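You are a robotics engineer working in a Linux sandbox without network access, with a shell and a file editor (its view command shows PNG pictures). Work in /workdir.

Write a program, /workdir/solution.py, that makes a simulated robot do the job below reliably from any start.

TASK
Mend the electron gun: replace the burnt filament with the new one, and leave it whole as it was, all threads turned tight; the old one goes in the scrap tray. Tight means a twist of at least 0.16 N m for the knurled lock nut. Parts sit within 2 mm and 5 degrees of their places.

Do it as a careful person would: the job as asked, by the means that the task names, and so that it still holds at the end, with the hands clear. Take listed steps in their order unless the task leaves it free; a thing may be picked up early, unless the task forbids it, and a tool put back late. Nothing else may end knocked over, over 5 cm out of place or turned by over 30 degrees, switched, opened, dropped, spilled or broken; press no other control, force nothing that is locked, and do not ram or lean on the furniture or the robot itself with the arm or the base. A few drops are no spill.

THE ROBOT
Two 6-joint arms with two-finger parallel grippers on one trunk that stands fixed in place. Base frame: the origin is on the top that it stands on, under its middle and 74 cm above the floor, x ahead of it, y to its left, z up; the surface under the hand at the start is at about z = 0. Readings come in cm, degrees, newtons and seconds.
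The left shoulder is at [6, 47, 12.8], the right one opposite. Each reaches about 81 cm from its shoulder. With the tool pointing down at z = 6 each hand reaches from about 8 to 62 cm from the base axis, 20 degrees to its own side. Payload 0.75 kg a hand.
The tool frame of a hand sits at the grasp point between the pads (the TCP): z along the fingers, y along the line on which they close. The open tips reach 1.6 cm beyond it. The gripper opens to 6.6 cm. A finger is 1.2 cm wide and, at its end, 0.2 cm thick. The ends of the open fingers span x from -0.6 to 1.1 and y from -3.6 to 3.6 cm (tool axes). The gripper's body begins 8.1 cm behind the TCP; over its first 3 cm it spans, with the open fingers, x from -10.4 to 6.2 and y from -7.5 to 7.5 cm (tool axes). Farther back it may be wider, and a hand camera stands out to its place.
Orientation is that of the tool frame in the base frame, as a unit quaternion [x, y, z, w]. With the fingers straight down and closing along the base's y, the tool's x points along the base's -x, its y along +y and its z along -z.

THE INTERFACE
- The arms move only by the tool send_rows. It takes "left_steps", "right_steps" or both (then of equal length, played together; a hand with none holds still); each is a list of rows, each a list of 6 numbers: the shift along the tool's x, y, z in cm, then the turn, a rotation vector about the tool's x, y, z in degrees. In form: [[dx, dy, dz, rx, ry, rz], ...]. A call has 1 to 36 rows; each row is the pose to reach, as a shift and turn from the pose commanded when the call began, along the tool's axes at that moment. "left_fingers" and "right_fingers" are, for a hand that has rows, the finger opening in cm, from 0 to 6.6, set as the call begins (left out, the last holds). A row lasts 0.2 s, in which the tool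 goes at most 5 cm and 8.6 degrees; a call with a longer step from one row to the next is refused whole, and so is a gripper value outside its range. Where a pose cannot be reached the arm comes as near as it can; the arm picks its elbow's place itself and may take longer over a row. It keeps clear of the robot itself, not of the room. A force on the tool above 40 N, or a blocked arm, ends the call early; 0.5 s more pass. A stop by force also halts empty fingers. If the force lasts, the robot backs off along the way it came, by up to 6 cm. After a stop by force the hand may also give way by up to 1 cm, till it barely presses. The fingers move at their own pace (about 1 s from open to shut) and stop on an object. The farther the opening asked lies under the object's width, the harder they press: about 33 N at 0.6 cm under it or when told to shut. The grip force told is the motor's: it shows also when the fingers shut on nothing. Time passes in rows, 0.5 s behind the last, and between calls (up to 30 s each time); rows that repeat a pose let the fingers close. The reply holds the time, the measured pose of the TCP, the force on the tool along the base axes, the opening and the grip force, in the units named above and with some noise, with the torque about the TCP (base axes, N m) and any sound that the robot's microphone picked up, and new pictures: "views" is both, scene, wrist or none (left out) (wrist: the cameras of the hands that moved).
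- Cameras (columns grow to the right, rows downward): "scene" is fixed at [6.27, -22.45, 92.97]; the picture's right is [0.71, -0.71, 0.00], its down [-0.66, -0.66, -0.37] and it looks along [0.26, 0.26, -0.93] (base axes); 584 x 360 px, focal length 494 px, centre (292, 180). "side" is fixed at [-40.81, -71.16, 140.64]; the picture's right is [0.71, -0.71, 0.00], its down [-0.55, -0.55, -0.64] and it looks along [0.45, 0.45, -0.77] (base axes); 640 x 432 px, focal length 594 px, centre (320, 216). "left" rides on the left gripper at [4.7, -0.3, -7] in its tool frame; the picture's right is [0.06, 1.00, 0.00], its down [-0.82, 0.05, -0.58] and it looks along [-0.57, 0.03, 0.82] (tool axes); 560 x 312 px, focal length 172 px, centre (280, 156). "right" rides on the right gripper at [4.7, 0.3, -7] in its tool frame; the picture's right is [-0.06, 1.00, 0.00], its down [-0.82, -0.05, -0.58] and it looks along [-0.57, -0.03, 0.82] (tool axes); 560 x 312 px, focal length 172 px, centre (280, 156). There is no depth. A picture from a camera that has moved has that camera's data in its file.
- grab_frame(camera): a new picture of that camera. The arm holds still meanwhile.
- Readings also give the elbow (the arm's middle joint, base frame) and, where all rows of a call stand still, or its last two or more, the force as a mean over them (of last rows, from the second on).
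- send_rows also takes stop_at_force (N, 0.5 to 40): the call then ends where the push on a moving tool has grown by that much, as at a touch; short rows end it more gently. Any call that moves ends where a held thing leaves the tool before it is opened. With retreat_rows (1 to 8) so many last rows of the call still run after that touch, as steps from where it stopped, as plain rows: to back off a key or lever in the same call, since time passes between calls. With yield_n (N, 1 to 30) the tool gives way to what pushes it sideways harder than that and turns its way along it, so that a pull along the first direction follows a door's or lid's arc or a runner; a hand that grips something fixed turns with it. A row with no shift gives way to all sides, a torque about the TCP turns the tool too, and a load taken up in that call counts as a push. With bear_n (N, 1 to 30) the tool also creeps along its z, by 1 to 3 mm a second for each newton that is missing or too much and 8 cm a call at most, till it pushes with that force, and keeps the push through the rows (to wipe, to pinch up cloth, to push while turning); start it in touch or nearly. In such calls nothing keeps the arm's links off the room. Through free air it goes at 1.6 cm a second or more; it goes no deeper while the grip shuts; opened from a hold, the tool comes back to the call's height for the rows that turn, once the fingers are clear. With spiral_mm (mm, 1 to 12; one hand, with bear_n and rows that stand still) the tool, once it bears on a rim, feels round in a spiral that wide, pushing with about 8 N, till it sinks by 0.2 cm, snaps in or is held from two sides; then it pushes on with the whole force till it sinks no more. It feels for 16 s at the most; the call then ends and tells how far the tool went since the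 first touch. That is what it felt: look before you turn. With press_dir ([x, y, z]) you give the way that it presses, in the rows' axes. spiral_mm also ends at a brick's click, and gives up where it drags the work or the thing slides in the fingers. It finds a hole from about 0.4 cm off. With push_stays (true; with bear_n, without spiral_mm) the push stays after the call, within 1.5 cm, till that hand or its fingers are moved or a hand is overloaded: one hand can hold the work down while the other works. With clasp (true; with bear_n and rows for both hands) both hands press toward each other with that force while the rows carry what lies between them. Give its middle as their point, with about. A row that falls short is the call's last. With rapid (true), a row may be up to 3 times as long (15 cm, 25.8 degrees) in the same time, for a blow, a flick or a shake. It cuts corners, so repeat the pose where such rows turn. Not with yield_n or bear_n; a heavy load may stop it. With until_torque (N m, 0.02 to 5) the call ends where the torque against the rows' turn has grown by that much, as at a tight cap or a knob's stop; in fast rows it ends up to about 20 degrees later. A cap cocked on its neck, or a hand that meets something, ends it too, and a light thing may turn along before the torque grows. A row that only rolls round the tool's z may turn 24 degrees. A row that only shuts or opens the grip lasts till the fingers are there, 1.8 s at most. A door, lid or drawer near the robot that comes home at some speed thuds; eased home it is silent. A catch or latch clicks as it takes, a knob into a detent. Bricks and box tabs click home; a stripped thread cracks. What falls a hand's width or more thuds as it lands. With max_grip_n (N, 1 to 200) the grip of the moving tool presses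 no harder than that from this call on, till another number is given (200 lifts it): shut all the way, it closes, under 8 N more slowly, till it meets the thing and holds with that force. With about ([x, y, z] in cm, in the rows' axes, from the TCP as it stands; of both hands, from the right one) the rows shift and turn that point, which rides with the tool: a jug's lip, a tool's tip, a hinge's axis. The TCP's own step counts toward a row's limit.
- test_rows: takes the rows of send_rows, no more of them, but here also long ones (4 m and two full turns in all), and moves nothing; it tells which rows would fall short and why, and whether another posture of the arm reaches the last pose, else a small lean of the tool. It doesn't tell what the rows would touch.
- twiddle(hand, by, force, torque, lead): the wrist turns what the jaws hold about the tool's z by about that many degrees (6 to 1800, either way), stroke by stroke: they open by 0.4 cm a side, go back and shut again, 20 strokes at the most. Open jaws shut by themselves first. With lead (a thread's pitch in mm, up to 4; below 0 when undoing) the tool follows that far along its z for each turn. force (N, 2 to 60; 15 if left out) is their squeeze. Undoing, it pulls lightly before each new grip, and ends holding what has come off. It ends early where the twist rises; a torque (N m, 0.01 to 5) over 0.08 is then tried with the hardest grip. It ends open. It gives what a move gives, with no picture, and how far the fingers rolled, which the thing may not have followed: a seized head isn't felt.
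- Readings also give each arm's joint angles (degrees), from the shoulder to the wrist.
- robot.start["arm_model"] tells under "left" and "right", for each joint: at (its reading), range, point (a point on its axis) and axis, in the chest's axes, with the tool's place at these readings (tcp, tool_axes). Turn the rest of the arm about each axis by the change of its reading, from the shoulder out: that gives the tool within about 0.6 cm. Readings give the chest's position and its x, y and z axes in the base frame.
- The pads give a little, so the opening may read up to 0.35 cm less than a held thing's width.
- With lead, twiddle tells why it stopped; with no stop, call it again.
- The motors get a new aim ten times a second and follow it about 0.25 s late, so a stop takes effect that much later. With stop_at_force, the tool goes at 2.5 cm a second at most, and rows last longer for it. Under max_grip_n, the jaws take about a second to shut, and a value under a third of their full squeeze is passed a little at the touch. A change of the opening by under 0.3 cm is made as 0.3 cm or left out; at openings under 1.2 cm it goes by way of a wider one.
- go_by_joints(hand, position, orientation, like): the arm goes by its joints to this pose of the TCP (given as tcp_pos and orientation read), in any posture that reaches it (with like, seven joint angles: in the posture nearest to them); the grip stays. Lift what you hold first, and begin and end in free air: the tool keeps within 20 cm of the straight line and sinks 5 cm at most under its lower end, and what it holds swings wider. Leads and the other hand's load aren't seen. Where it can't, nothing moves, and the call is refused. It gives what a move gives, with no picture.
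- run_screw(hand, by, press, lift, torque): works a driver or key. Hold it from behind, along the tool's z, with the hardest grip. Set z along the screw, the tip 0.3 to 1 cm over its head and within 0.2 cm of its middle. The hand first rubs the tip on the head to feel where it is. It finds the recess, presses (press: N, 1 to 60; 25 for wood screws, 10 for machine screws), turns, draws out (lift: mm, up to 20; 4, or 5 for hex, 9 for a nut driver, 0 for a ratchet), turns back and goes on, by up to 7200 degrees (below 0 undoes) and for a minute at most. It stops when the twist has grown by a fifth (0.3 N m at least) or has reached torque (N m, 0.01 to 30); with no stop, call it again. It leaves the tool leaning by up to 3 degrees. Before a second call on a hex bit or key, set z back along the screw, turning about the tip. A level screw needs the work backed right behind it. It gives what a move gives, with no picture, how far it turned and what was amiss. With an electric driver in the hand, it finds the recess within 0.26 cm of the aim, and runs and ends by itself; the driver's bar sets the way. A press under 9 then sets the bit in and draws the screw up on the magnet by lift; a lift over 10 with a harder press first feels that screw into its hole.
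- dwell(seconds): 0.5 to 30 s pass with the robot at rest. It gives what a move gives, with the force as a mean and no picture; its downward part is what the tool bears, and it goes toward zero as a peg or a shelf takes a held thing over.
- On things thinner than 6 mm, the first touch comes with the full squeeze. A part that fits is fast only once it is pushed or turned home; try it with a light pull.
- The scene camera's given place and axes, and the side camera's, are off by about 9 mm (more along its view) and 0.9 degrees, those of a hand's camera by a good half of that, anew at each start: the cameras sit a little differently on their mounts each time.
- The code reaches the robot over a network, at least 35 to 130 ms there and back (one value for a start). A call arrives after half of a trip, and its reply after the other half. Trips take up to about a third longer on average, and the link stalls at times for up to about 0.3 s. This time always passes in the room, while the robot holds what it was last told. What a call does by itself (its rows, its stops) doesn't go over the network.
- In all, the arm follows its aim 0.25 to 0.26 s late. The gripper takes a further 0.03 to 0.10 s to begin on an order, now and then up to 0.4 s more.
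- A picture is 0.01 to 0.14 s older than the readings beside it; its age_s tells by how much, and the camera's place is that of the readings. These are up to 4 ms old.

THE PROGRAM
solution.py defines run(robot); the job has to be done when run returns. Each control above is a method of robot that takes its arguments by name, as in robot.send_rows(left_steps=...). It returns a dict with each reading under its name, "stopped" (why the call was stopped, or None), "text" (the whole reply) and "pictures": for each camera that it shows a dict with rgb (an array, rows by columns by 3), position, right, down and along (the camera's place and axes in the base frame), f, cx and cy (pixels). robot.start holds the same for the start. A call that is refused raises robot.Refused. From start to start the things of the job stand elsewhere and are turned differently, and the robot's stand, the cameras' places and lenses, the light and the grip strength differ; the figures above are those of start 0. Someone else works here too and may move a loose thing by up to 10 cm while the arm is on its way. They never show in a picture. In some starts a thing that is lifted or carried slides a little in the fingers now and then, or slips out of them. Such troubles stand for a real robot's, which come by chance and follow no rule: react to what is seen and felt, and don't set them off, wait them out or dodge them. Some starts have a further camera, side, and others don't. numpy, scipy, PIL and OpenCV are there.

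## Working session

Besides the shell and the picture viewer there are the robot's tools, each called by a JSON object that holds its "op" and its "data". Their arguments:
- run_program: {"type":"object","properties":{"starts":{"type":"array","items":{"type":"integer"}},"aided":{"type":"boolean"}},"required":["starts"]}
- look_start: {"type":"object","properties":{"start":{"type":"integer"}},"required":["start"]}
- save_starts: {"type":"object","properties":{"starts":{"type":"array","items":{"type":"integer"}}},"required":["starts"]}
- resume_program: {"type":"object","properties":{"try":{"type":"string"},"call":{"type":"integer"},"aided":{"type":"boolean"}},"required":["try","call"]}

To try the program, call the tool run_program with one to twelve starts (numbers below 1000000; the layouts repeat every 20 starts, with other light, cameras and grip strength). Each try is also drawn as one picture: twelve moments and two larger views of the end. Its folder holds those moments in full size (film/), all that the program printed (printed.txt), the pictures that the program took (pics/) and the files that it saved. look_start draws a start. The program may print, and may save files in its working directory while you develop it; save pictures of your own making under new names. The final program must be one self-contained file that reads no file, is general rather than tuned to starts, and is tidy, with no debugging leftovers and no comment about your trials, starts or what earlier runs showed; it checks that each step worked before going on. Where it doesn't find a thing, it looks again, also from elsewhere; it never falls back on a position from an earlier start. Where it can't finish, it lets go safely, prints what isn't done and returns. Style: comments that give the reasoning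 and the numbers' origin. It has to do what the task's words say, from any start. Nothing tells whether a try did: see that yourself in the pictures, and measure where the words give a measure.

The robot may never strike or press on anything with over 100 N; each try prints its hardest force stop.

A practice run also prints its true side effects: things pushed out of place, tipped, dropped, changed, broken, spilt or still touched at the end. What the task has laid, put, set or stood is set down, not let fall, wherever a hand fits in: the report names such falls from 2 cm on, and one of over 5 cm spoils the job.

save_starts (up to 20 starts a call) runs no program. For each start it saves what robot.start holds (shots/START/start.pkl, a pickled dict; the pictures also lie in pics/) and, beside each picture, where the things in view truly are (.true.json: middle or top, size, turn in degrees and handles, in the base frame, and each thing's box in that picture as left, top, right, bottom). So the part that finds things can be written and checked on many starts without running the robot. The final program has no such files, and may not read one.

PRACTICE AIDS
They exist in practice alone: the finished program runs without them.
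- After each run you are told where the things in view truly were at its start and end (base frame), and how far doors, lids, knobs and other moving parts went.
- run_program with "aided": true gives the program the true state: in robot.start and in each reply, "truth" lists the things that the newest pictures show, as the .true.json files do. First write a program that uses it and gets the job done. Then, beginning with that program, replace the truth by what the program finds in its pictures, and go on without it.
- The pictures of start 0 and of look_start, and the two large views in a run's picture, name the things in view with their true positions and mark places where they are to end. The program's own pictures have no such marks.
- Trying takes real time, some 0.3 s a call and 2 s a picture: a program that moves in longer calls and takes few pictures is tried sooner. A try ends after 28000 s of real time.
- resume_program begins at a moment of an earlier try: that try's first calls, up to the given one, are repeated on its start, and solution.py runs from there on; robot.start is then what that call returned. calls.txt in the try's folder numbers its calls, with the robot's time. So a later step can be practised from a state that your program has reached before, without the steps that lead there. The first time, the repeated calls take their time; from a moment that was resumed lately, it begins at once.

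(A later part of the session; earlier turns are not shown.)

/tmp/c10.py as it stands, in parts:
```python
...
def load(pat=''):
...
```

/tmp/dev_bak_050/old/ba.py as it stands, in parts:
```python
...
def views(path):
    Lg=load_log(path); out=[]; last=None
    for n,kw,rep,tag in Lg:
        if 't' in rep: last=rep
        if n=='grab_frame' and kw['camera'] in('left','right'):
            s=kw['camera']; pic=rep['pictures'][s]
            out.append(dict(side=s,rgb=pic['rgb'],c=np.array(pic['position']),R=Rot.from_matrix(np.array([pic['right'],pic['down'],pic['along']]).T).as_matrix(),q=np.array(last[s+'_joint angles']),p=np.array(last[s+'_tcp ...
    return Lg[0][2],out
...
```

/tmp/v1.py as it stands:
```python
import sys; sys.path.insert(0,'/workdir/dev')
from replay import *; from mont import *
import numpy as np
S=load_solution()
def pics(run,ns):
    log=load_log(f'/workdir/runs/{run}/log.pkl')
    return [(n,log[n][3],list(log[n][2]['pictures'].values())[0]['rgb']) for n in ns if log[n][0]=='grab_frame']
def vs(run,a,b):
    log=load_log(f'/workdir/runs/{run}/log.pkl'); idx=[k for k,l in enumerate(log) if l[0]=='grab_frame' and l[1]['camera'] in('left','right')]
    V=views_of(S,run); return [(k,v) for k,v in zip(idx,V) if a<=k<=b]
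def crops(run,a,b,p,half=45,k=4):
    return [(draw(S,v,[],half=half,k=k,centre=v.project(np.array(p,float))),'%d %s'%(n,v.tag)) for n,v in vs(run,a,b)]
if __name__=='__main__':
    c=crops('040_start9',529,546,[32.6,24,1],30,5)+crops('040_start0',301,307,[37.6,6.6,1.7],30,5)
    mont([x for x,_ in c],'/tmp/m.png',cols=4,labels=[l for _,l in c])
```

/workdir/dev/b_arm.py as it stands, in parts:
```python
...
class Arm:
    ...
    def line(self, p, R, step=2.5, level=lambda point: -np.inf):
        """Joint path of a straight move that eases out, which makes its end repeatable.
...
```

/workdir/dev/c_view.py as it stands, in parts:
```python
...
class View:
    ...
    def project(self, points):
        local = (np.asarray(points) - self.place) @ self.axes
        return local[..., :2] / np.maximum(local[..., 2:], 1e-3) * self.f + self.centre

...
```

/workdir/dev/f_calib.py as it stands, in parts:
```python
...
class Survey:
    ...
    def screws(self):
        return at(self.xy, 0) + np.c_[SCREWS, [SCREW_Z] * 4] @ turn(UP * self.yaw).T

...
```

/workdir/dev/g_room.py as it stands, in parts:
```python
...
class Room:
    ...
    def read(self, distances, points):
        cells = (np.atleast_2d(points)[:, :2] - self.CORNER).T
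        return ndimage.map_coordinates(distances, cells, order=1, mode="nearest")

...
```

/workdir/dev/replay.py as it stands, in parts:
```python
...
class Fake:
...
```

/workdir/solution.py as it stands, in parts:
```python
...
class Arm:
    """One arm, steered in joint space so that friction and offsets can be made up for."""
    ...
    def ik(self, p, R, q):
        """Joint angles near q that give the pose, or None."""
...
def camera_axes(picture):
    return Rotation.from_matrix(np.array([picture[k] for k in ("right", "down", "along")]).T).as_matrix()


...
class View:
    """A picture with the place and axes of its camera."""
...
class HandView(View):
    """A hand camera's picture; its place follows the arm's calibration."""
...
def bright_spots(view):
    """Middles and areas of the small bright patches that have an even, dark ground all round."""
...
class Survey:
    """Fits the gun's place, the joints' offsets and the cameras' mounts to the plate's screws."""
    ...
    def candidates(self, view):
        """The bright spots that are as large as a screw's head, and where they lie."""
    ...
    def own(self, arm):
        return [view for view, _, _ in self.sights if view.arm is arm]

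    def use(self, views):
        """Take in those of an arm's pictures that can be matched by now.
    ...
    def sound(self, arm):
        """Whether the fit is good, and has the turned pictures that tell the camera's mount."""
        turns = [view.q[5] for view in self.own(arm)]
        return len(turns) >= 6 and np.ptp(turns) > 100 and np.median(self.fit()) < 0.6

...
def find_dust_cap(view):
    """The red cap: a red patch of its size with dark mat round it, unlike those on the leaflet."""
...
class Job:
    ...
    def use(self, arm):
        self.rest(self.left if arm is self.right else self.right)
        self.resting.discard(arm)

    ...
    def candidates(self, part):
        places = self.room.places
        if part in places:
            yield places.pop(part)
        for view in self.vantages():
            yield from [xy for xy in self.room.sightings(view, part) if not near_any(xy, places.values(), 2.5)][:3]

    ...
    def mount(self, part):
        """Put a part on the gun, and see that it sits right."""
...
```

View /tmp/ends.png

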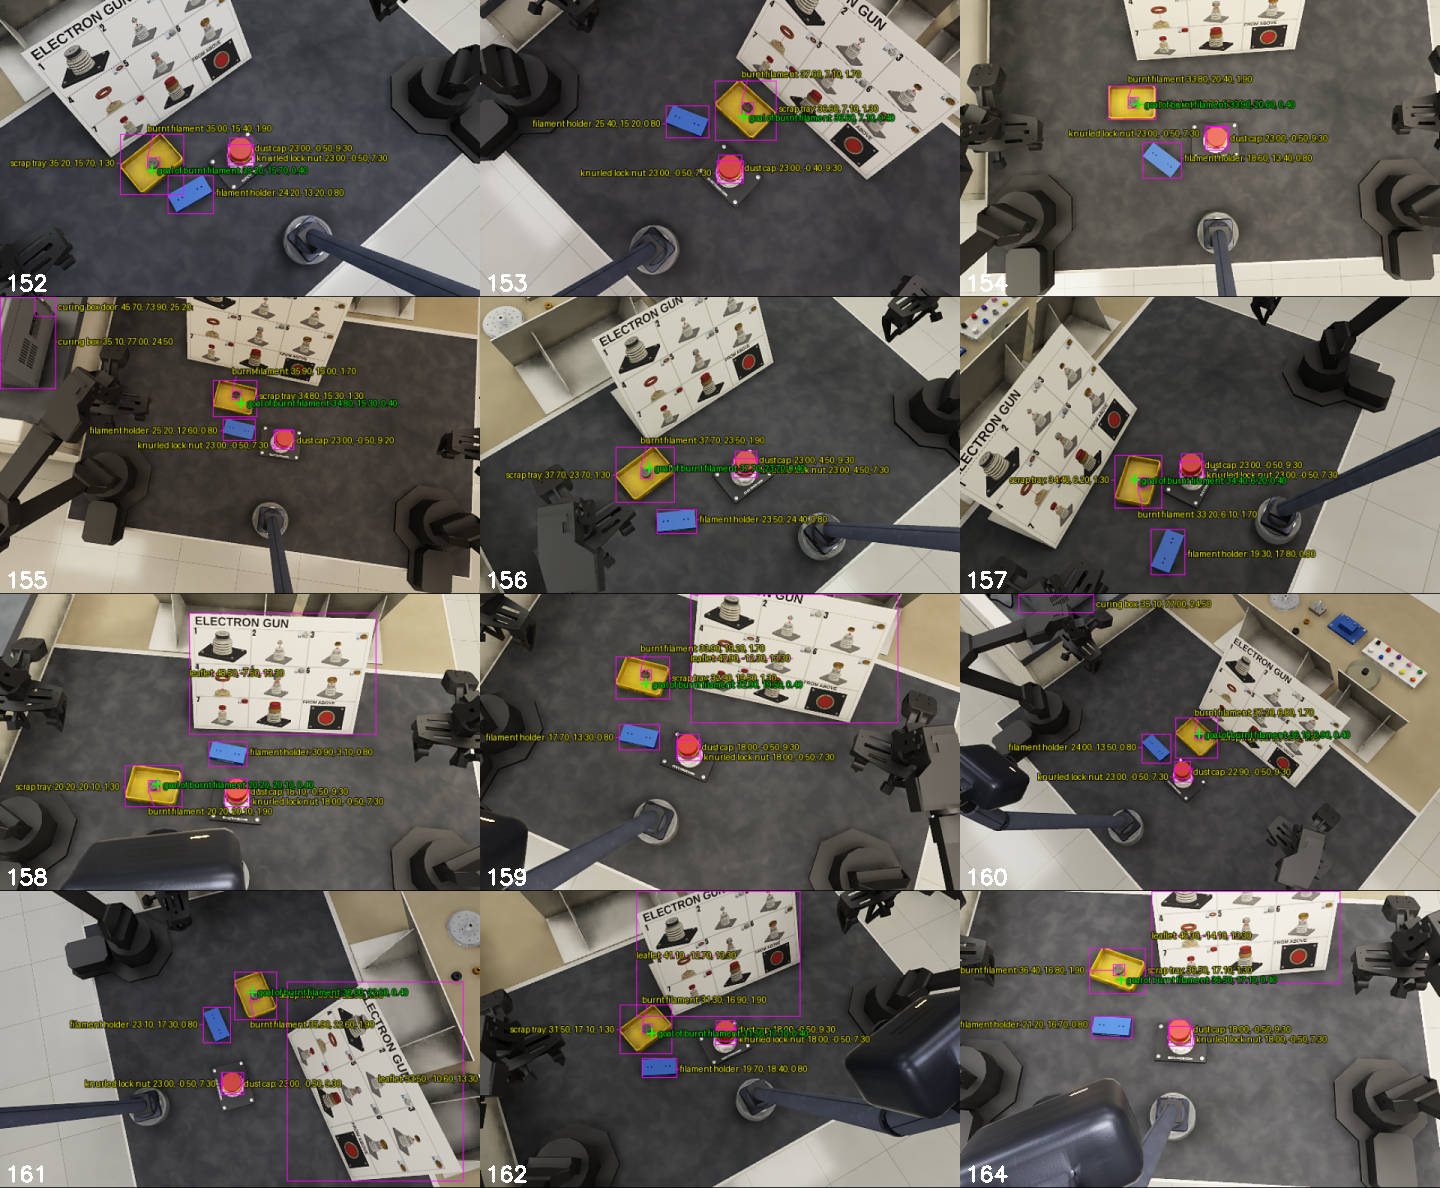

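{"op": "run_program", "data": {"starts": [1003,2005,3006,4007,5008,6009,7010,8011,9002,10004,11018,12019]}}

```text
start 1003: the program ran to its end; ended at 1406 s after 743 calls; force stops 0; side effects: none; picture: runs/052_start1003/film.png
truly, at the start (base frame, cm): new filament middle [15.7, -0.7, 1.3], turned 89.0 degrees; dust cap middle [23.0, -0.5, 9.3], turned -90.0 degrees; knurled lock nut middle [23.0, -0.5, 7.3], turned -90.0 degrees; scrap top [35.0, 17.4, 0.4], turned -90.0 degrees; scrap tray middle [35.0, 17.4, 1.3], turned -90.0 degrees; filament holder middle [25.3, 17.7, 0.8], turned -109.0 degrees; leaflet middle [53.5, 2.8, 13.3], turned -96.0 degrees
truly, at the end (base frame, cm): new filament middle [23.0, -0.5, 7.9], turned 90.0 degrees; dust cap middle [23.0, -0.5, 9.3], turned -96.0 degrees; knurled lock nut middle [23.0, -0.5, 7.3], turned -135.0 degrees; burnt filament middle [36.0, 17.0, 1.7], turned -90.0 degrees; scrap top [35.0, 17.4, 0.4], turned -90.0 degrees; filament holder middle [25.3, 17.7, 0.8], turned -109.0 degrees; scrap tray middle [35.0, 17.4, 1.3], turned -90.0 degrees; curing box door middle [45.7, 73.9, 25.2], turned to 0.0 degrees (shut 0.0, open 110.0); curing box middle [35.1, 77.0, 24.5], turned 90.0 degrees
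truly, parts that move: curing box door turns from 0 (shut) to 110 (open) degrees: 0 at the start, 0 to 0 on the way, 0 at the end
The gun is mended.

start 2005: the program ran to its end; ended at 1379 s after 722 calls; force stops 0; side effects: none; picture: runs/052_start2005/film.png
truly, at the start (base frame, cm): new filament middle [17.3, -5.2, 1.5], turned -43.0 degrees; dust cap middle [23.0, 4.5, 9.3], turned -90.0 degrees; knurled lock nut middle [23.0, 4.5, 7.3], turned -90.0 degrees; scrap top [12.8, 21.0, 0.4], turned -95.0 degrees; leaflet middle [45.4, 12.3, 13.3], turned -72.0 degrees; filament holder middle [24.5, 21.1, 0.8], turned -102.0 degrees; scrap tray middle [12.8, 21.0, 1.3], turned -95.0 degrees
truly, at the end (base frame, cm): new filament middle [23.0, 4.5, 7.9], turned -90.0 degrees; centring collar middle [23.0, 4.5, 8.0], turned -88.0 degrees; copper spacer middle [23.0, 4.5, 8.7], turned -88.0 degrees; grid cap middle [23.0, 4.5, 8.5], turned -85.0 degrees; dust cap middle [23.0, 4.6, 9.3], turned -88.0 degrees; knurled lock nut middle [23.0, 4.5, 7.3], turned -110.0 degrees; burnt filament middle [13.2, 21.1, 1.9], turned -90.0 degrees; scrap top [12.8, 21.0, 0.4], turned -95.0 degrees; filament holder middle [24.5, 21.1, 0.8], turned -102.0 degrees; scrap tray middle [12.8, 21.0, 1.3], turned -95.0 degrees; leaflet middle [45.4, 12.3, 13.3], turned -72.0 degrees
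The gun is mended.

start 3006: the program ran to its end; ended at 1297 s after 674 calls; force stops 0; side effects: none; picture: runs/052_start3006/film.png
truly, at the start (base frame, cm): new filament middle [27.1, -3.3, 2.5], turned -25.0 degrees; dust cap middle [23.0, -0.5, 9.3], turned -90.0 degrees; knurled lock nut middle [23.0, -0.5, 7.3], turned -90.0 degrees; scrap top [31.8, 16.3, 0.4], turned -85.0 degrees; scrap tray middle [31.8, 16.3, 1.3], turned -85.0 degrees; leaflet middle [53.7, 8.4, 13.3], turned -88.0 degrees; filament holder middle [21.8, 19.6, 0.8], turned -95.0 degrees
truly, at the end (base frame, cm): new filament middle [23.0, -0.5, 7.9], turned -89.0 degrees; dust cap middle [23.0, -0.4, 9.2], turned -91.0 degrees; knurled lock nut middle [23.0, -0.5, 7.3], turned -140.0 degrees; burnt filament middle [31.7, 16.2, 1.9], turned -90.0 degrees; scrap top [31.8, 16.3, 0.4], turned -85.0 degrees; filament holder middle [21.8, 19.6, 0.8], turned -95.0 degrees; scrap tray middle [31.8, 16.3, 1.3], turned -85.0 degrees; curing box middle [35.1, 77.0, 24.5], turned 90.0 degrees
The gun is mended.

start 4007: the program ran to its end; ended at 1358 s after 729 calls; force stops 0; side effects: none; picture: runs/052_start4007/film.png
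truly, at the start (base frame, cm): new filament middle [20.4, 8.1, 1.5], turned -45.0 degrees; dust cap middle [23.0, -0.5, 9.3], turned -90.0 degrees; knurled lock nut middle [23.0, -0.5, 7.3], turned -90.0 degrees; scrap top [36.0, 12.2, 0.4], turned -84.0 degrees; leaflet middle [54.2, 4.1, 13.3], turned -87.0 degrees; scrap tray middle [36.0, 12.2, 1.3], turned -84.0 degrees; filament holder middle [23.3, 16.6, 0.8], turned -122.0 degrees
truly, at the end (base frame, cm): new filament middle [23.0, -0.5, 7.9], turned -89.0 degrees; centring collar middle [23.0, -0.5, 8.0], turned -87.0 degrees; copper spacer middle [23.0, -0.6, 8.7], turned -86.0 degrees; dust cap middle [23.0, -0.5, 9.3], turned -91.0 degrees; knurled lock nut middle [23.0, -0.5, 7.3], turned -107.0 degrees; burnt filament middle [35.9, 11.9, 1.9], turned -88.0 degrees; scrap top [36.0, 12.2, 0.4], turned -84.0 degrees; filament holder middle [23.3, 16.6, 0.8], turned -122.0 degrees; scrap tray middle [36.0, 12.2, 1.3], turned -84.0 degrees; curing box door middle [45.7, 73.9, 25.2], turned to 0.0 degrees (shut 0.0, open 110.0); curing box middle [35.1, 77.0, 24.5], turned 90.0 degrees
truly, parts that move: curing box door turns from 0 (shut) to 110 (open) degrees: 0 at the start, 0 to 0 on the way, 0 at the end
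Hitch: the part left the right hand.
The gun is mended.

start 5008: the program ran to its end; ended at 1306 s after 677 calls; force stops 0; side effects: none; picture: runs/052_start5008/film.png
truly, at the start (base frame, cm): new filament middle [25.3, -5.2, 1.5], turned -163.0 degrees; dust cap middle [23.0, 4.5, 9.3], turned -90.0 degrees; knurled lock nut middle [23.0, 4.5, 7.3], turned -90.0 degrees; scrap top [33.5, 21.1, 0.4], turned 88.0 degrees; scrap tray middle [33.5, 21.1, 1.3], turned 88.0 degrees; leaflet middle [52.4, 2.5, 13.3], turned -91.0 degrees; filament holder middle [15.2, 13.4, 0.8], turned -105.0 degrees
truly, at the end (base frame, cm): new filament middle [23.0, 4.5, 7.9], turned -90.0 degrees; dust cap middle [23.0, 4.6, 9.3], turned -90.0 degrees; knurled lock nut middle [23.0, 4.5, 7.3], turned -172.0 degrees; burnt filament middle [33.5, 20.7, 1.9], turned -90.0 degrees; scrap top [33.5, 21.1, 0.4], turned 88.0 degrees; scrap tray middle [33.5, 21.1, 1.3], turned 88.0 degrees; filament holder middle [15.2, 13.4, 0.8], turned -105.0 degrees
The gun is mended.

start 6009: the program ran to its end; ended at 1333 s after 697 calls; force stops 0; side effects: none; picture: runs/052_start6009/film.png
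truly, at the start (base frame, cm): new filament middle [11.2, 12.9, 1.3], turned -180.0 degrees; dust cap middle [23.0, -0.5, 9.3], turned -90.0 degrees; knurled lock nut middle [23.0, -0.5, 7.3], turned -90.0 degrees; scrap top [34.8, 15.8, 0.4], turned 77.0 degrees; scrap tray middle [34.8, 15.8, 1.3], turned 77.0 degrees; leaflet middle [53.2, -2.8, 13.3], turned -92.0 degrees; filament holder middle [23.1, 20.7, 0.8], turned -106.0 degrees
truly, at the end (base frame, cm): new filament middle [23.0, -0.5, 7.9], turned -89.0 degrees; centring collar middle [23.0, -0.5, 8.0], turned -88.0 degrees; copper spacer middle [23.1, -0.5, 8.7], turned -87.0 degrees; dust cap middle [23.0, -0.4, 9.3], turned -90.0 degrees; knurled lock nut middle [23.0, -0.5, 7.3], turned -112.0 degrees; burnt filament middle [35.9, 15.4, 1.7], turned -89.0 degrees; scrap top [34.8, 15.8, 0.4], turned 77.0 degrees; filament holder middle [23.1, 20.7, 0.8], turned -106.0 degrees; scrap tray middle [34.8, 15.8, 1.3], turned 77.0 degrees; curing box door middle [45.7, 73.9, 25.2], turned to 0.0 degrees (shut 0.0, open 110.0); curing box middle [35.1, 77.0, 24.5], turned 90.0 degrees
truly, parts that move: curing box door turns from 0 (shut) to 110 (open) degrees: 0 at the start, 0 to 0 on the way, 0 at the end
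The gun is mended.

start 7010: the program ran to its end; ended at 1616 s after 885 calls; force stops 0; side effects: none; picture: runs/052_start7010/film.png
truly, at the start (base frame, cm): new filament middle [20.3, -0.1, 2.5], turned 96.0 degrees; dust cap middle [23.0, 4.5, 9.3], turned -90.0 degrees; knurled lock nut middle [23.0, 4.5, 7.3], turned -90.0 degrees; scrap top [32.2, 20.9, 0.4], turned -125.0 degrees; scrap tray middle [32.2, 20.9, 1.3], turned -125.0 degrees; leaflet middle [55.1, 10.7, 13.3], turned -86.0 degrees; filament holder middle [19.3, 22.8, 0.8], turned -88.0 degrees; curing box door middle [45.7, 78.9, 25.2], turned to 0.0 degrees (shut 0.0, open 110.0)
truly, at the end (base frame, cm): new filament middle [23.0, 4.5, 7.9], turned 90.0 degrees; centring collar middle [23.0, 4.5, 8.0], turned -88.0 degrees; dust cap middle [23.0, 4.5, 9.3], turned -96.0 degrees; knurled lock nut middle [23.0, 4.5, 7.3], turned -127.0 degrees; burnt filament middle [32.4, 20.7, 1.9], turned -90.0 degrees; scrap top [32.3, 20.8, 0.4], turned -125.0 degrees; filament holder middle [19.3, 22.8, 0.8], turned -88.0 degrees; scrap tray middle [32.3, 20.8, 1.3], turned -125.0 degrees
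truly, parts that move: curing box door turns from 0 (shut) to 110 (open) degrees: 0 at the start, 0 to 0 on the way, 0 at the end
Hitch: the left hand's pictures do not fit the gun's plate.
Hitch: the part left the right hand.
Hitch: the part left the right hand.
The gun is mended.

start 8011: the program ran to its end; ended at 1365 s after 682 calls; force stops 0; side effects: none; picture: runs/052_start8011/film.png
truly, at the start (base frame, cm): new filament middle [15.7, 14.2, 1.5], turned 75.0 degrees; dust cap middle [23.0, -0.5, 9.3], turned -90.0 degrees; knurled lock nut middle [23.0, -0.5, 7.3], turned -90.0 degrees; scrap top [37.0, 20.2, 0.4], turned -67.0 degrees; filament holder middle [25.5, 15.1, 0.8], turned -88.0 degrees; scrap tray middle [37.0, 20.2, 1.3], turned -67.0 degrees; leaflet middle [55.5, 1.2, 13.3], turned -87.0 degrees
truly, at the end (base frame, cm): new filament middle [23.0, -0.5, 7.9], turned 91.0 degrees; centring collar middle [22.9, -0.5, 8.0], turned -87.0 degrees; copper spacer middle [22.9, -0.5, 8.7], turned -87.0 degrees; dust cap middle [23.0, -0.5, 9.2], turned -90.0 degrees; knurled lock nut middle [23.0, -0.5, 7.3], turned -135.0 degrees; burnt filament middle [38.1, 19.6, 1.7], turned -91.0 degrees; scrap top [37.0, 20.2, 0.4], turned -67.0 degrees; filament holder middle [25.5, 15.1, 0.8], turned -88.0 degrees; scrap tray middle [37.0, 20.2, 1.3], turned -67.0 degrees; curing box door middle [45.7, 73.9, 25.2], turned to 0.0 degrees (shut 0.0, open 110.0); curing box middle [35.1, 77.0, 24.5], turned 90.0 degrees
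truly, parts that move: curing box door turns from 0 (shut) to 110 (open) degrees: 0 at the start, 0 to 0 on the way, 0 at the end
The gun is mended.

start 9002: the program ran to its end; ended at 1329 s after 697 calls; force stops 0; side effects: none; picture: runs/052_start9002/film.png
truly, at the start (base frame, cm): new filament middle [9.1, 3.9, 1.5], turned 164.0 degrees; dust cap middle [18.0, -0.5, 9.3], turned -90.0 degrees; knurled lock nut middle [18.0, -0.5, 7.3], turned -90.0 degrees; scrap top [31.4, 17.1, 0.4], turned -76.0 degrees; leaflet middle [41.1, -12.7, 13.3], turned -91.0 degrees; scrap tray middle [31.4, 17.1, 1.3], turned -76.0 degrees; filament holder middle [19.7, 18.4, 0.8], turned -114.0 degrees
truly, at the end (base frame, cm): new filament middle [18.0, -0.5, 7.9], turned 90.0 degrees; centring collar middle [18.0, -0.5, 8.0], turned -85.0 degrees; copper spacer middle [18.0, -0.5, 8.7], turned -85.0 degrees; dust cap middle [18.0, -0.5, 9.3], turned -92.0 degrees; knurled lock nut middle [18.0, -0.5, 7.3], turned -108.0 degrees; burnt filament middle [32.5, 17.0, 1.7], turned -89.0 degrees; scrap top [31.4, 17.1, 0.4], turned -76.0 degrees; filament holder middle [19.7, 18.4, 0.8], turned -114.0 degrees; scrap tray middle [31.4, 17.1, 1.3], turned -76.0 degrees; leaflet middle [41.1, -12.7, 13.3], turned -91.0 degrees
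The gun is mended.

start 10004: the program ran to its end; ended at 1412 s after 701 calls; force stops 0; side effects: none; picture: runs/052_start10004/film.png
truly, at the start (base frame, cm): new filament middle [26.8, 3.9, 1.5], turned 146.0 degrees; dust cap middle [18.0, -0.5, 9.3], turned -90.0 degrees; knurled lock nut middle [18.0, -0.5, 7.3], turned -90.0 degrees; scrap top [36.4, 17.1, 0.4], turned -108.0 degrees; leaflet middle [46.3, -14.1, 13.3], turned -82.0 degrees; scrap tray middle [36.4, 17.1, 1.3], turned -108.0 degrees; filament holder middle [21.2, 16.7, 0.8], turned -91.0 degrees
truly, at the end (base frame, cm): new filament middle [18.0, -0.5, 7.9], turned 91.0 degrees; centring collar middle [18.0, -0.5, 8.0], turned -84.0 degrees; copper spacer middle [18.0, -0.5, 8.7], turned -84.0 degrees; dust cap middle [18.0, -0.5, 9.3], turned -100.0 degrees; knurled lock nut middle [18.0, -0.5, 7.3], turned -107.0 degrees; burnt filament middle [37.6, 16.5, 1.7], turned -90.0 degrees; scrap top [36.5, 17.1, 0.4], turned -108.0 degrees; filament holder middle [21.2, 16.7, 0.8], turned -91.0 degrees; scrap tray middle [36.5, 17.1, 1.3], turned -108.0 degrees; leaflet middle [46.3, -14.1, 13.3], turned -82.0 degrees; curing box door middle [40.7, 73.9, 25.2], turned to 0.0 degrees (shut 0.0, open 110.0); curing box middle [30.1, 77.0, 24.5], turned 90.0 degrees
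truly, parts that move: curing box door turns from 0 (shut) to 110 (open) degrees: 0 at the start, 0 to 0 on the way, 0 at the end
The gun is mended.

start 11018: the program ran to its end; ended at 1474 s after 773 calls; force stops 0; side effects: none; picture: runs/052_start11018/film.png
truly, at the start (base frame, cm): new filament middle [19.6, 4.4, 2.5], turned 124.0 degrees; dust cap middle [18.0, -0.5, 9.3], turned -90.0 degrees; knurled lock nut middle [18.0, -0.5, 7.3], turned -90.0 degrees; scrap top [20.2, 20.1, 0.4], turned -92.0 degrees; leaflet middle [48.5, -7.5, 13.3], turned -87.0 degrees; filament holder middle [30.9, 3.2, 0.8], turned -97.0 degrees; scrap tray middle [20.2, 20.1, 1.3], turned -92.0 degrees
truly, at the end (base frame, cm): new filament middle [18.0, -0.5, 7.9], turned -90.0 degrees; centring collar middle [18.1, -0.5, 8.0], turned -89.0 degrees; copper spacer middle [18.1, -0.5, 8.7], turned -89.0 degrees; dust cap middle [18.0, -0.5, 9.3], turned -91.0 degrees; knurled lock nut middle [18.0, -0.5, 7.3], turned -140.0 degrees; burnt filament middle [20.2, 19.9, 1.9], turned -89.0 degrees; scrap top [20.2, 20.1, 0.4], turned -92.0 degrees; scrap tray middle [20.2, 20.1, 1.3], turned -92.0 degrees; leaflet middle [48.5, -7.5, 13.3], turned -87.0 degrees; filament holder middle [30.9, 3.2, 0.8], turned -97.0 degrees
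The gun is mended.

start 12019: the program ran to its end; ended at 1445 s after 770 calls; force stops 0; side effects: none; picture: runs/052_start12019/film.png
truly, at the start (base frame, cm): new filament middle [22.1, 5.1, 2.5], turned -36.0 degrees; dust cap middle [18.0, -0.5, 9.3], turned -90.0 degrees; knurled lock nut middle [18.0, -0.5, 7.3], turned -90.0 degrees; scrap top [32.8, 19.6, 0.4], turned -84.0 degrees; leaflet middle [47.9, -12.3, 13.3], turned -81.0 degrees; scrap tray middle [32.8, 19.6, 1.3], turned -84.0 degrees; filament holder middle [17.7, 13.3, 0.8], turned -80.0 degrees
truly, at the end (base frame, cm): new filament middle [18.0, -0.5, 7.9], turned -90.0 degrees; centring collar middle [18.0, -0.5, 8.0], turned -93.0 degrees; copper spacer middle [18.0, -0.5, 8.7], turned -93.0 degrees; dust cap middle [18.0, -0.4, 9.3], turned -101.0 degrees; knurled lock nut middle [18.0, -0.5, 7.3], turned -120.0 degrees; burnt filament middle [32.6, 19.4, 1.9], turned -92.0 degrees; scrap top [32.9, 19.5, 0.4], turned -84.0 degrees; scrap tray middle [32.9, 19.5, 1.3], turned -84.0 degrees; filament holder middle [17.7, 13.3, 0.8], turned -80.0 degrees; leaflet middle [47.9, -12.3, 13.3], turned -81.0 degrees; curing box door middle [40.7, 73.9, 25.2], turned to 0.0 degrees (shut 0.0, open 110.0); curing box middle [30.1, 77.0, 24.5], turned 90.0 degrees
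truly, parts that move: curing box door turns from 0 (shut) to 110 (open) degrees: 0 at the start, 0 to 0 on the way, 0 at the end
Hitch: the part left the right hand.
Hitch: the part left the right hand.
The gun is mended.
```

```bash
cd /workdir && python3 - <<'EOF'
import cv2,glob,numpy as np
ims=[]
for d in sorted(glob.glob('/workdir/runs/052_*')):
    im=cv2.imread(d+'/film.png')[602:998,0:640]; im=cv2.resize(im,(400,248),interpolation=cv2.INTER_AREA)
    cv2.putText(im,d.split('start')[1],(5,240),0,0.7,(255,255,255),2); ims.append(im)
cv2.imwrite('/tmp/ends.png',np.vstack([np.hstack(ims[k:k+3]) for k in range(0,12,3)]))
fs=sorted(glob.glob('/workdir/runs/052_start7010/pics/*left*.png'))
print([f.split('/')[-1] for f in fs[:26]])
ims=[cv2.resize(cv2.imread(f),(420,234),interpolation=cv2.INTER_AREA) for f in fs[1:13]]
cv2.imwrite('/tmp/cal.png',np.vstack([np.hstack(ims[k:k+3]) for k in range(0,12,3)]))
print(open(fs[1].replace('.png','.json')).read()[:600])
EOF
```

```text
['000_left.png', '006_left.png', '009_left.png', '011_left.png', '014_left.png', '017_left.png', '020_left.png', '023_left.png', '025_left.png', '028_left.png', '030_left.png', '032_left.png', '035_left.png', '044_left.png', '047_left.png', '049_left.png', '052_left.png', '055_left.png', '058_left.png', '060_left.png', '063_left.png', '066_left.png', '068_left.png', '070_left.png', '073_left.png', '363_left.png']
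{"position": [17.85, 5.28, 25.29], "right": [-0.0651, 0.9977, 0.0176], "down": [0.8124, 0.0427, 0.5815], "along": [0.5795, 0.0521, -0.8133], "f": 172.3, "cx": 280.0, "cy": 156.0, "age_s": 0.124}
```

View /tmp/ends.png

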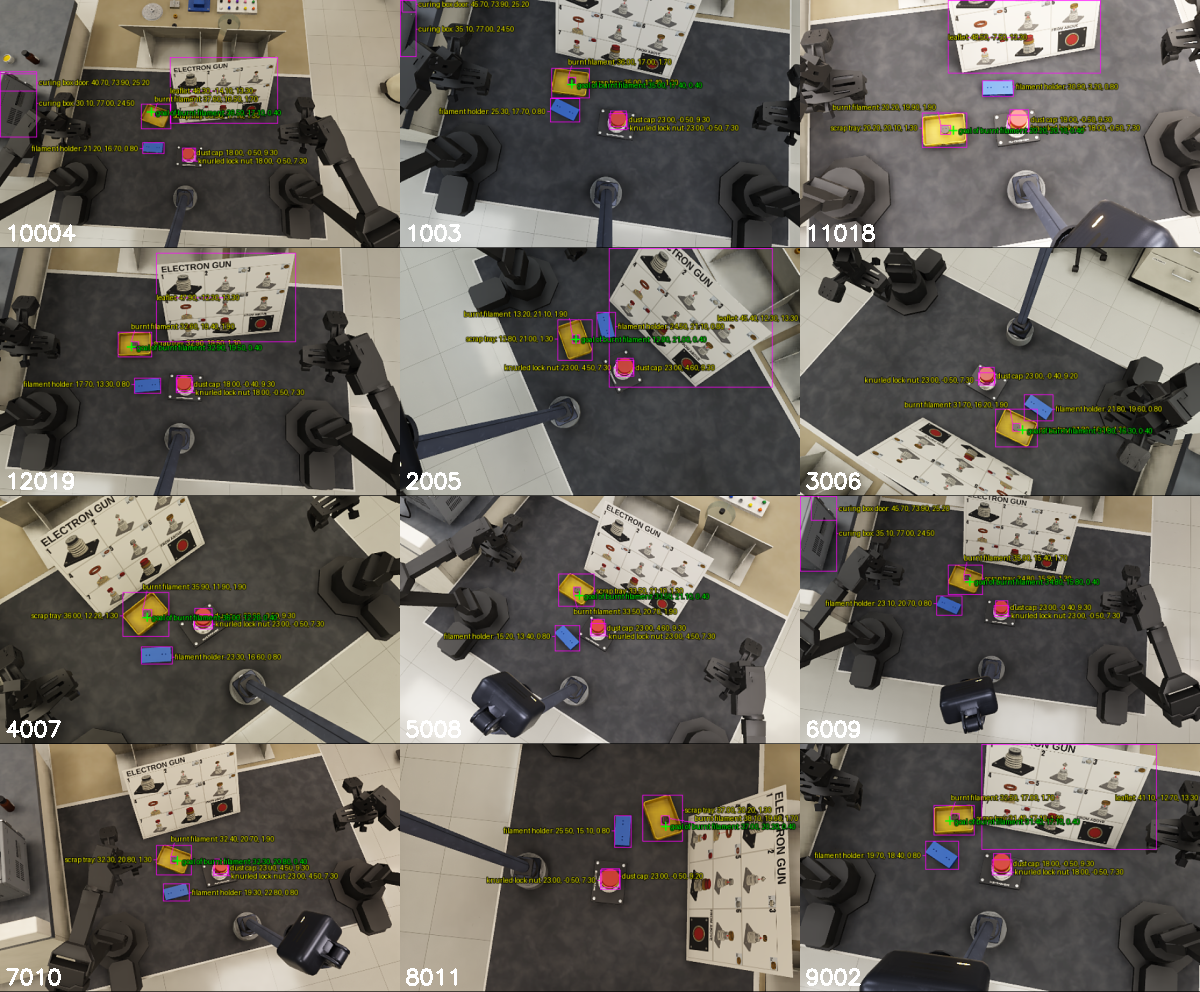

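View /tmp/cal.png

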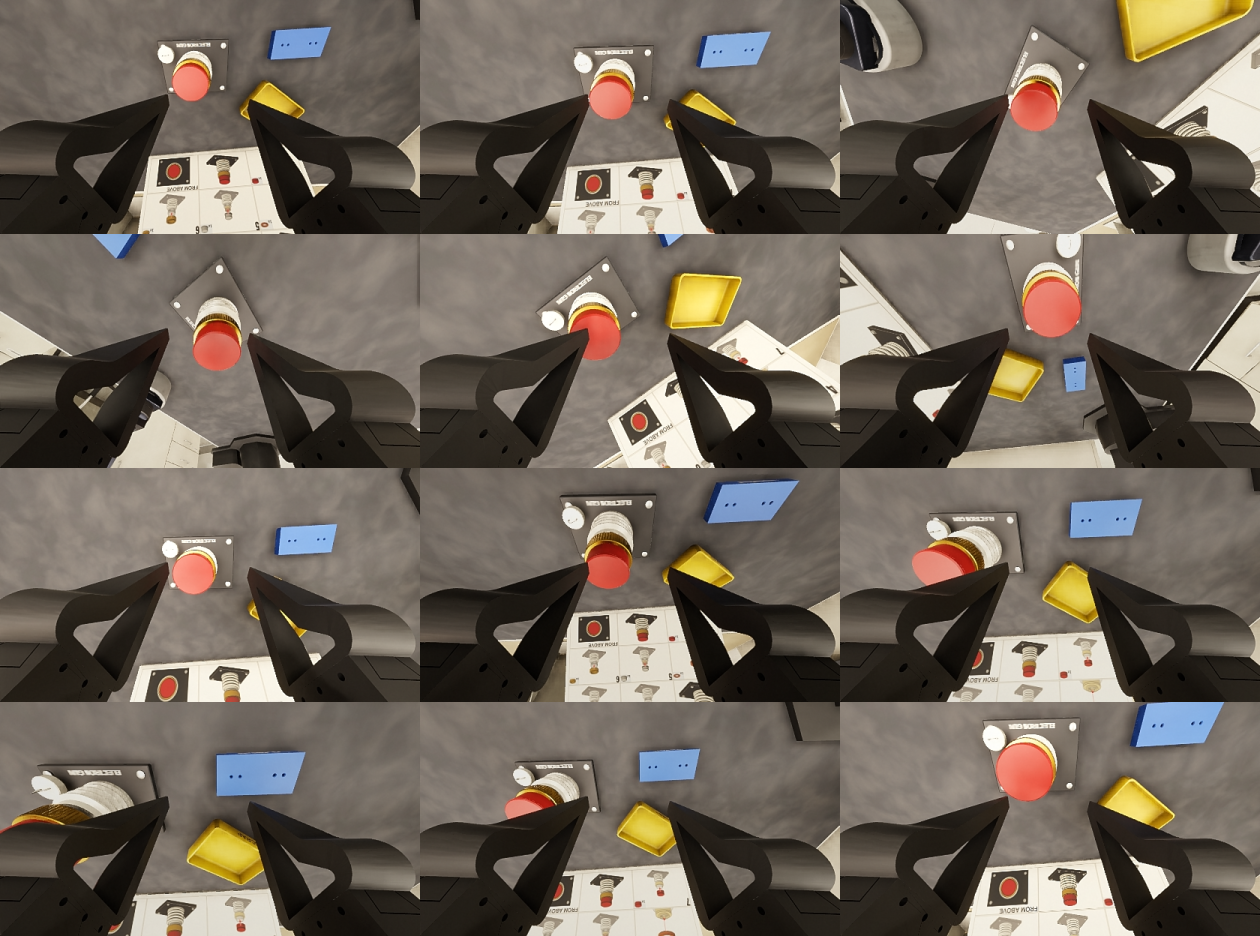

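{"op": "save_starts", "data": {"starts": [7010]}}

```text
shots/7010: start.pkl, pics/000_scene.true.json, pics/000_right.true.json, pics/000_left.true.json, pics/000_side.true.json
```

```bash
cd /workdir && cp solution.py /tmp/final_052.py && cp -r dev /tmp/dev_bak_052 && cat dev/replay.py | head -30 && cat > /tmp/c1.py <<'EOF'
import sys; sys.path.insert(0,'/tmp')
from v1 import *
import cv2,glob,json
np.set_printoptions(precision=2,suppress=True)
def picture(f):
    d=json.load(open(f.replace('.png','.json'))); d={k:np.array(v) if isinstance(v,list) else v for k,v in d.items()}
    d['rgb']=cv2.imread(f)[...,::-1]; return d
def handview(f,arm):
    pic=picture(f); R=S.camera_axes(pic)@arm.mount[1].T; p=pic['position']-R@arm.mount[0]
    arm.q=arm.ik(p+arm.base,R,arm.q); arm.width=6.6
    return S.HandView(pic,arm)
if __name__=='__main__':
    start=pickle.load(open('/workdir/shots/7010/start.pkl','rb'))
    d='/workdir/runs/052_start7010/pics/'
    fs=sorted(glob.glob(d+'*left*.png')); sc=sorted(glob.glob(d+'*scene*.png'))
    for k in(0,1):
        arm=S.Arm(Fake(start),'left'); sv=S.Survey(S.find_dust_cap(S.View(picture(sc[1+k])))); views=[]; print('scene',sv.xy)
        for f in fs[1+12*k:13+12*k]:
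            views.append(handview(f,arm)); c=sv.candidates(views[-1])[1]; cap=S.find_dust_cap(views[-1]); sv.use(views[::-1])
            print(f[-12:-9],len(S.bright_spots(views[-1])),c.ravel(),'cap',cap,'own',len(sv.own(arm)))
        print(sv.sound(arm),sv.xy,sv.yaw,arm.offset)
EOF
timeout 300 python3 /tmp/c1.py
```

```text
import sys,glob,types; sys.path.insert(0,'/workdir/dev')
from log import *
def load_solution(extra=''):
    m=types.ModuleType('sol'); src=''.join(open(f).read() for f in sorted(glob.glob('/workdir/dev/[a-k]_*.py')))
    exec(compile(src+extra,'sol','exec'),m.__dict__); m.np.set_printoptions(suppress=True,linewidth=200,precision=2); return m
class Fake:
    def __init__(s,start): s.start=start
def views_of(S,run,pat='',root=None,cal=None):
    import re
    log=load_log(f'/workdir/runs/{run}/log.pkl'); st=pickle.load(open(f'/workdir/runs/{cal or run}/state.pkl','rb'))
    start=pickle.load(open('/workdir/runs/'+(root or st.get('root',run))+'/log.pkl','rb'))[2]
    arms={s:S.Arm(Fake(start),s) for s in('left','right')}
    if 'offset' in st: arms['right'].offset=st['offset']; arms['right'].mount_error=st['mount_error']
    for s,(o,m,*b) in st.get('arms',{}).items(): arms[s].offset=o; arms[s].mount_error=m; arms[s].base=b[0] if b else arms[s].base
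    out=[]
    for n,kw,rep,t in log:
        for a in arms.values():
            if a.side+'_tcp_pos' in rep and a.side+'_joint angles' in rep: a.take(rep)
        if n=='grab_frame' and kw['camera'] in arms and re.search(pat,t):
            v=S.HandView(rep['pictures'][kw['camera']],arms[kw['camera']]); v.tag=t; v.truth=rep.get('truth'); out.append(v)
    return out
def draw(S,v,items,half=65,k=4,centre=None):
    import cv2,numpy as np
    c=(v.project(items[0][1].p+S.UP) if centre is None else np.array(centre)).round().astype(int)
    M=np.array([[k,0,-k*(c[0]-half)],[0,k,-k*(c[1]-half)]],float)
    im=cv2.warpAffine(np.clip(v.rgb,0,255).astype("u1"),M,(2*half*k,2*half*k),flags=cv2.INTER_CUBIC)
    for (shape,fit),col in zip(items,[(0,255,0),(255,0,255),(0,128,255),(255,255,0)]*9):
        P=shape.outline(v,fit)[1] if hasattr(shape,'outline') else v.project(fit.place(shape))
        for p in P: cv2.circle(im,tuple((((p-c+half)*k)*16).round().astype(int).tolist()),14,col,-1,cv2.LINE_AA,4)
    return im
scene [23.37  5.49]
006 5 [20.49  8.09 27.82  8.77] cap [23.97  3.75] own 0
009 4 [20.19  8.18 27.56  8.84] cap [23.61  4.23] own 0
011 6 [19.99  7.78 27.19  8.33] cap [23.23  3.63] own 0
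014 3 [26.62  8.35 19.59  7.82] cap [23.06  3.66] own 0
017 4 [20.46  7.69 27.76  8.24] cap [23.55  3.64] own 0
020 3 [27.77 -0.7 ] cap [23.26  3.78] own 0
023 4 [20.12  8.65 27.28  9.32] cap [23.39  4.44] own 0
025 3 [20.04  7.75 27.58  8.28] cap [23.07  3.46] own 0
028 2 [20.86  8.9 ] cap None own 0
030 2 [20.48  9.22] cap None own 0
032 4 [21.04  8.99 26.79  2.  ] cap None own 0
035 3 [20.33  8.   27.52  8.64] cap [23.58  3.48] own 0
False [23.37  5.49] 0.0 [0. 0. 0. 0. 0. 0.]
scene [23.37  5.5 ]
044 4 [20.49  8.12 27.83  8.82] cap None own 0
047 4 [20.13  8.19 27.49  8.86] cap None own 0
049 6 [19.99  7.79 27.2   8.33] cap [23.23  3.63] own 0
052 5 [26.63  8.37 19.57  7.83 27.41 -1.68] cap [23.05  3.65] own 1
055 3 [19.15  9.34 26.94 10.08] cap [22.98  4.37] own 1
058 3 [26.61  0.77] cap [22.19  5.31] own 1
060 5 [18.58 10.32 26.22 10.94] cap [22.61  5.01] own 1
063 5 [19.25  9.69 27.14 10.4  28.06 -0.3 ] cap [22.99  4.78] own 8
066 3 [17.95  9.28 25.55  9.2 ] cap None own 9
068 1 [18.01  9.25] cap None own 10
070 3 [18.01  9.28 25.63  9.17] cap None own 11
073 3 [18.    9.29 25.61  9.18] cap [21.61  4.  ] own 12
True [21.71  4.04] -0.8222787885092789 [-0.   -0.04 -0.17  2.6   2.52 -5.59]
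```

```bash
cd /workdir && cat > /tmp/c2.py <<'EOF'
import sys; sys.path.insert(0,'/tmp')
from c1 import *
import re
# replays the calibration pictures of finished runs, optionally with one screw hidden
def replay(d,start,hide,ref=None):
    sv=S.Survey(S.find_dust_cap(S.View(picture(sorted(glob.glob(d+'/pics/*scene*.png'))[1]))))
    real=sv.candidates; out=[]; allv=[]
    def cands(view):
        px,pt=real(view)
        if hide is None: return px,pt
        keep=np.linalg.norm(px-ref[view.file][hide],axis=1)>6
        return px[keep],pt[keep]
    sv.candidates=cands
    for side in('left','right'):
        arm=S.Arm(Fake(start),side); views=[]; first=None
        fs=[f for f in sorted(glob.glob(d+f'/pics/*{side}*.png'))[1:13] if int(f.split('/')[-1][:3])<76]
        for f in fs:
            b=arm.base; v=handview(f,arm); v.file=f; views.append(v); sv.use(views[::-1])
            if first is None and sv.own(arm): first=len(views)
        out.append((bool(fs) and bool(sv.sound(arm)),first,len(sv.own(arm)))); allv+=views
        if not out[-1][0]: break
    return out,{v.file:v.project(sv.screws()) for v in allv},sv
if __name__=='__main__':
    for s in sys.argv[1:]:
        d=glob.glob(f'/workdir/runs/05[12]_start{s}')[0]; start=pickle.load(open(f'/workdir/shots/{s}/start.pkl','rb'))
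        o,ref,sv=replay(d,start,None); line=[o]
        err=[]
        if all(x[0] for x in o):
            for h in range(4):
                o,r,_=replay(d,start,h,ref); line.append(o); err.append(np.median([np.abs(r[f]-ref[f]).max() for f in r]))
        print(s,' | '.join(' '.join('%s%s/%d'%('' if ok else 'FAIL',f,n) for ok,f,n in o) for o in line),np.array(err),flush=True)
EOF
nproc
```

```text
2
```

{"op": "save_starts", "data": {"starts": [1003,2005,3006,4007,5008,6009,8011,9002,10004,11018,12019,152,154,158,159]}}

```text
shots/1003: start.pkl, pics/000_scene.true.json, pics/000_right.true.json, pics/000_left.true.json, pics/000_side.true.json
shots/2005: start.pkl, pics/000_scene.true.json, pics/000_right.true.json, pics/000_left.true.json, pics/000_side.true.json
shots/3006: start.pkl, pics/000_scene.true.json, pics/000_right.true.json, pics/000_left.true.json, pics/000_side.true.json
shots/4007: start.pkl, pics/000_scene.true.json, pics/000_right.true.json, pics/000_left.true.json, pics/000_side.true.json
shots/5008: start.pkl, pics/000_scene.true.json, pics/000_right.true.json, pics/000_left.true.json, pics/000_side.true.json
shots/6009: start.pkl, pics/000_scene.true.json, pics/000_right.true.json, pics/000_left.true.json, pics/000_side.true.json
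shots/8011: start.pkl, pics/000_scene.true.json, pics/000_right.true.json, pics/000_left.true.json, pics/000_side.true.json
shots/9002: start.pkl, pics/000_scene.true.json, pics/000_right.true.json, pics/000_left.true.json, pics/000_side.true.json
shots/10004: start.pkl, pics/000_scene.true.json, pics/000_right.true.json, pics/000_left.true.json, pics/000_side.true.json
shots/11018: start.pkl, pics/000_scene.true.json, pics/000_right.true.json, pics/000_left.true.json, pics/000_side.true.json
shots/12019: start.pkl, pics/000_scene.true.json, pics/000_right.true.json, pics/000_left.true.json, pics/000_side.true.json
shots/152: start.pkl, pics/000_scene.true.json, pics/000_right.true.json, pics/000_left.true.json, pics/000_side.true.json
shots/154: start.pkl, pics/000_scene.true.json, pics/000_right.true.json, pics/000_left.true.json, pics/000_side.true.json
shots/158: start.pkl, pics/000_scene.true.json, pics/000_right.true.json, pics/000_left.true.json, pics/000_side.true.json
shots/159: start.pkl, pics/000_scene.true.json, pics/000_right.true.json, pics/000_left.true.json, pics/000_side.true.json
```

```bash
cd /workdir && export OMP_NUM_THREADS=1 OPENBLAS_NUM_THREADS=1; (timeout 550 python3 /tmp/c2.py 1003 2005 3006 4007 5008 6009 8011 9002 > /tmp/a.txt 2>&1 &  timeout 550 python3 /tmp/c2.py 10004 11018 12019 152 154 158 159 > /tmp/b.txt 2>&1; wait); cat /tmp/a.txt /tmp/b.txt | cut -c1-200; cat /tmp/a.txt /tmp/b.txt > /tmp/before.txt
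```

```text
1003 1/12 1/12 | 1/12 1/12 | 1/11 1/12 | 1/12 1/12 | 1/12 1/12 [0.09 0.1  0.09 0.06]
2005 1/12 1/9 | 1/12 1/9 | 1/12 1/9 | 1/12 1/9 | 1/12 1/9 [0.12 0.06 0.05 0.1 ]
3006 1/12 1/12 | 7/12 1/11 | 6/11 1/12 | 1/12 1/12 | 2/12 1/12 [0.11 0.16 0.09 0.08]
4007 1/12 1/12 | 1/12 1/12 | 1/12 1/12 | 1/12 1/12 | 1/12 1/12 [0.1  0.06 0.08 0.08]
5008 1/12 1/11 | 1/12 1/11 | 1/12 1/11 | 1/12 1/11 | 1/12 1/11 [0.08 0.07 0.06 0.07]
6009 1/12 1/12 | 1/12 1/12 | 1/12 FAILNone/0 | 1/12 FAILNone/0 | 1/12 FAILNone/0 [0.11 2.89 2.84 2.86]
8011 1/12 1/12 | 1/12 1/11 | 2/11 1/12 | 2/11 1/12 | 2/12 1/12 [0.07 0.06 0.05 0.04]
9002 1/12 1/12 | 1/12 1/12 | 1/11 1/12 | 1/12 1/12 | 1/12 1/12 [0.12 0.06 0.04 0.08]
10004 1/12 1/12 | 2/12 1/12 | 2/12 1/12 | 1/12 1/12 | 2/12 1/12 [0.07 0.07 0.05 0.05]
Traceback (most recent call last):
  File "/tmp/c2.py", line 26, in <module>
    o,ref,sv=replay(d,start,None); line=[o]
             ~~~~~~^^^^^^^^^^^^^^
  File "/tmp/c2.py", line 6, in replay
    sv=S.Survey(S.find_dust_cap(S.View(picture(sorted(glob.glob(d+'/pics/*scene*.png'))[1]))))
  File "sol", line 754, in __init__
TypeError: 'NoneType' object is not subscriptable
```

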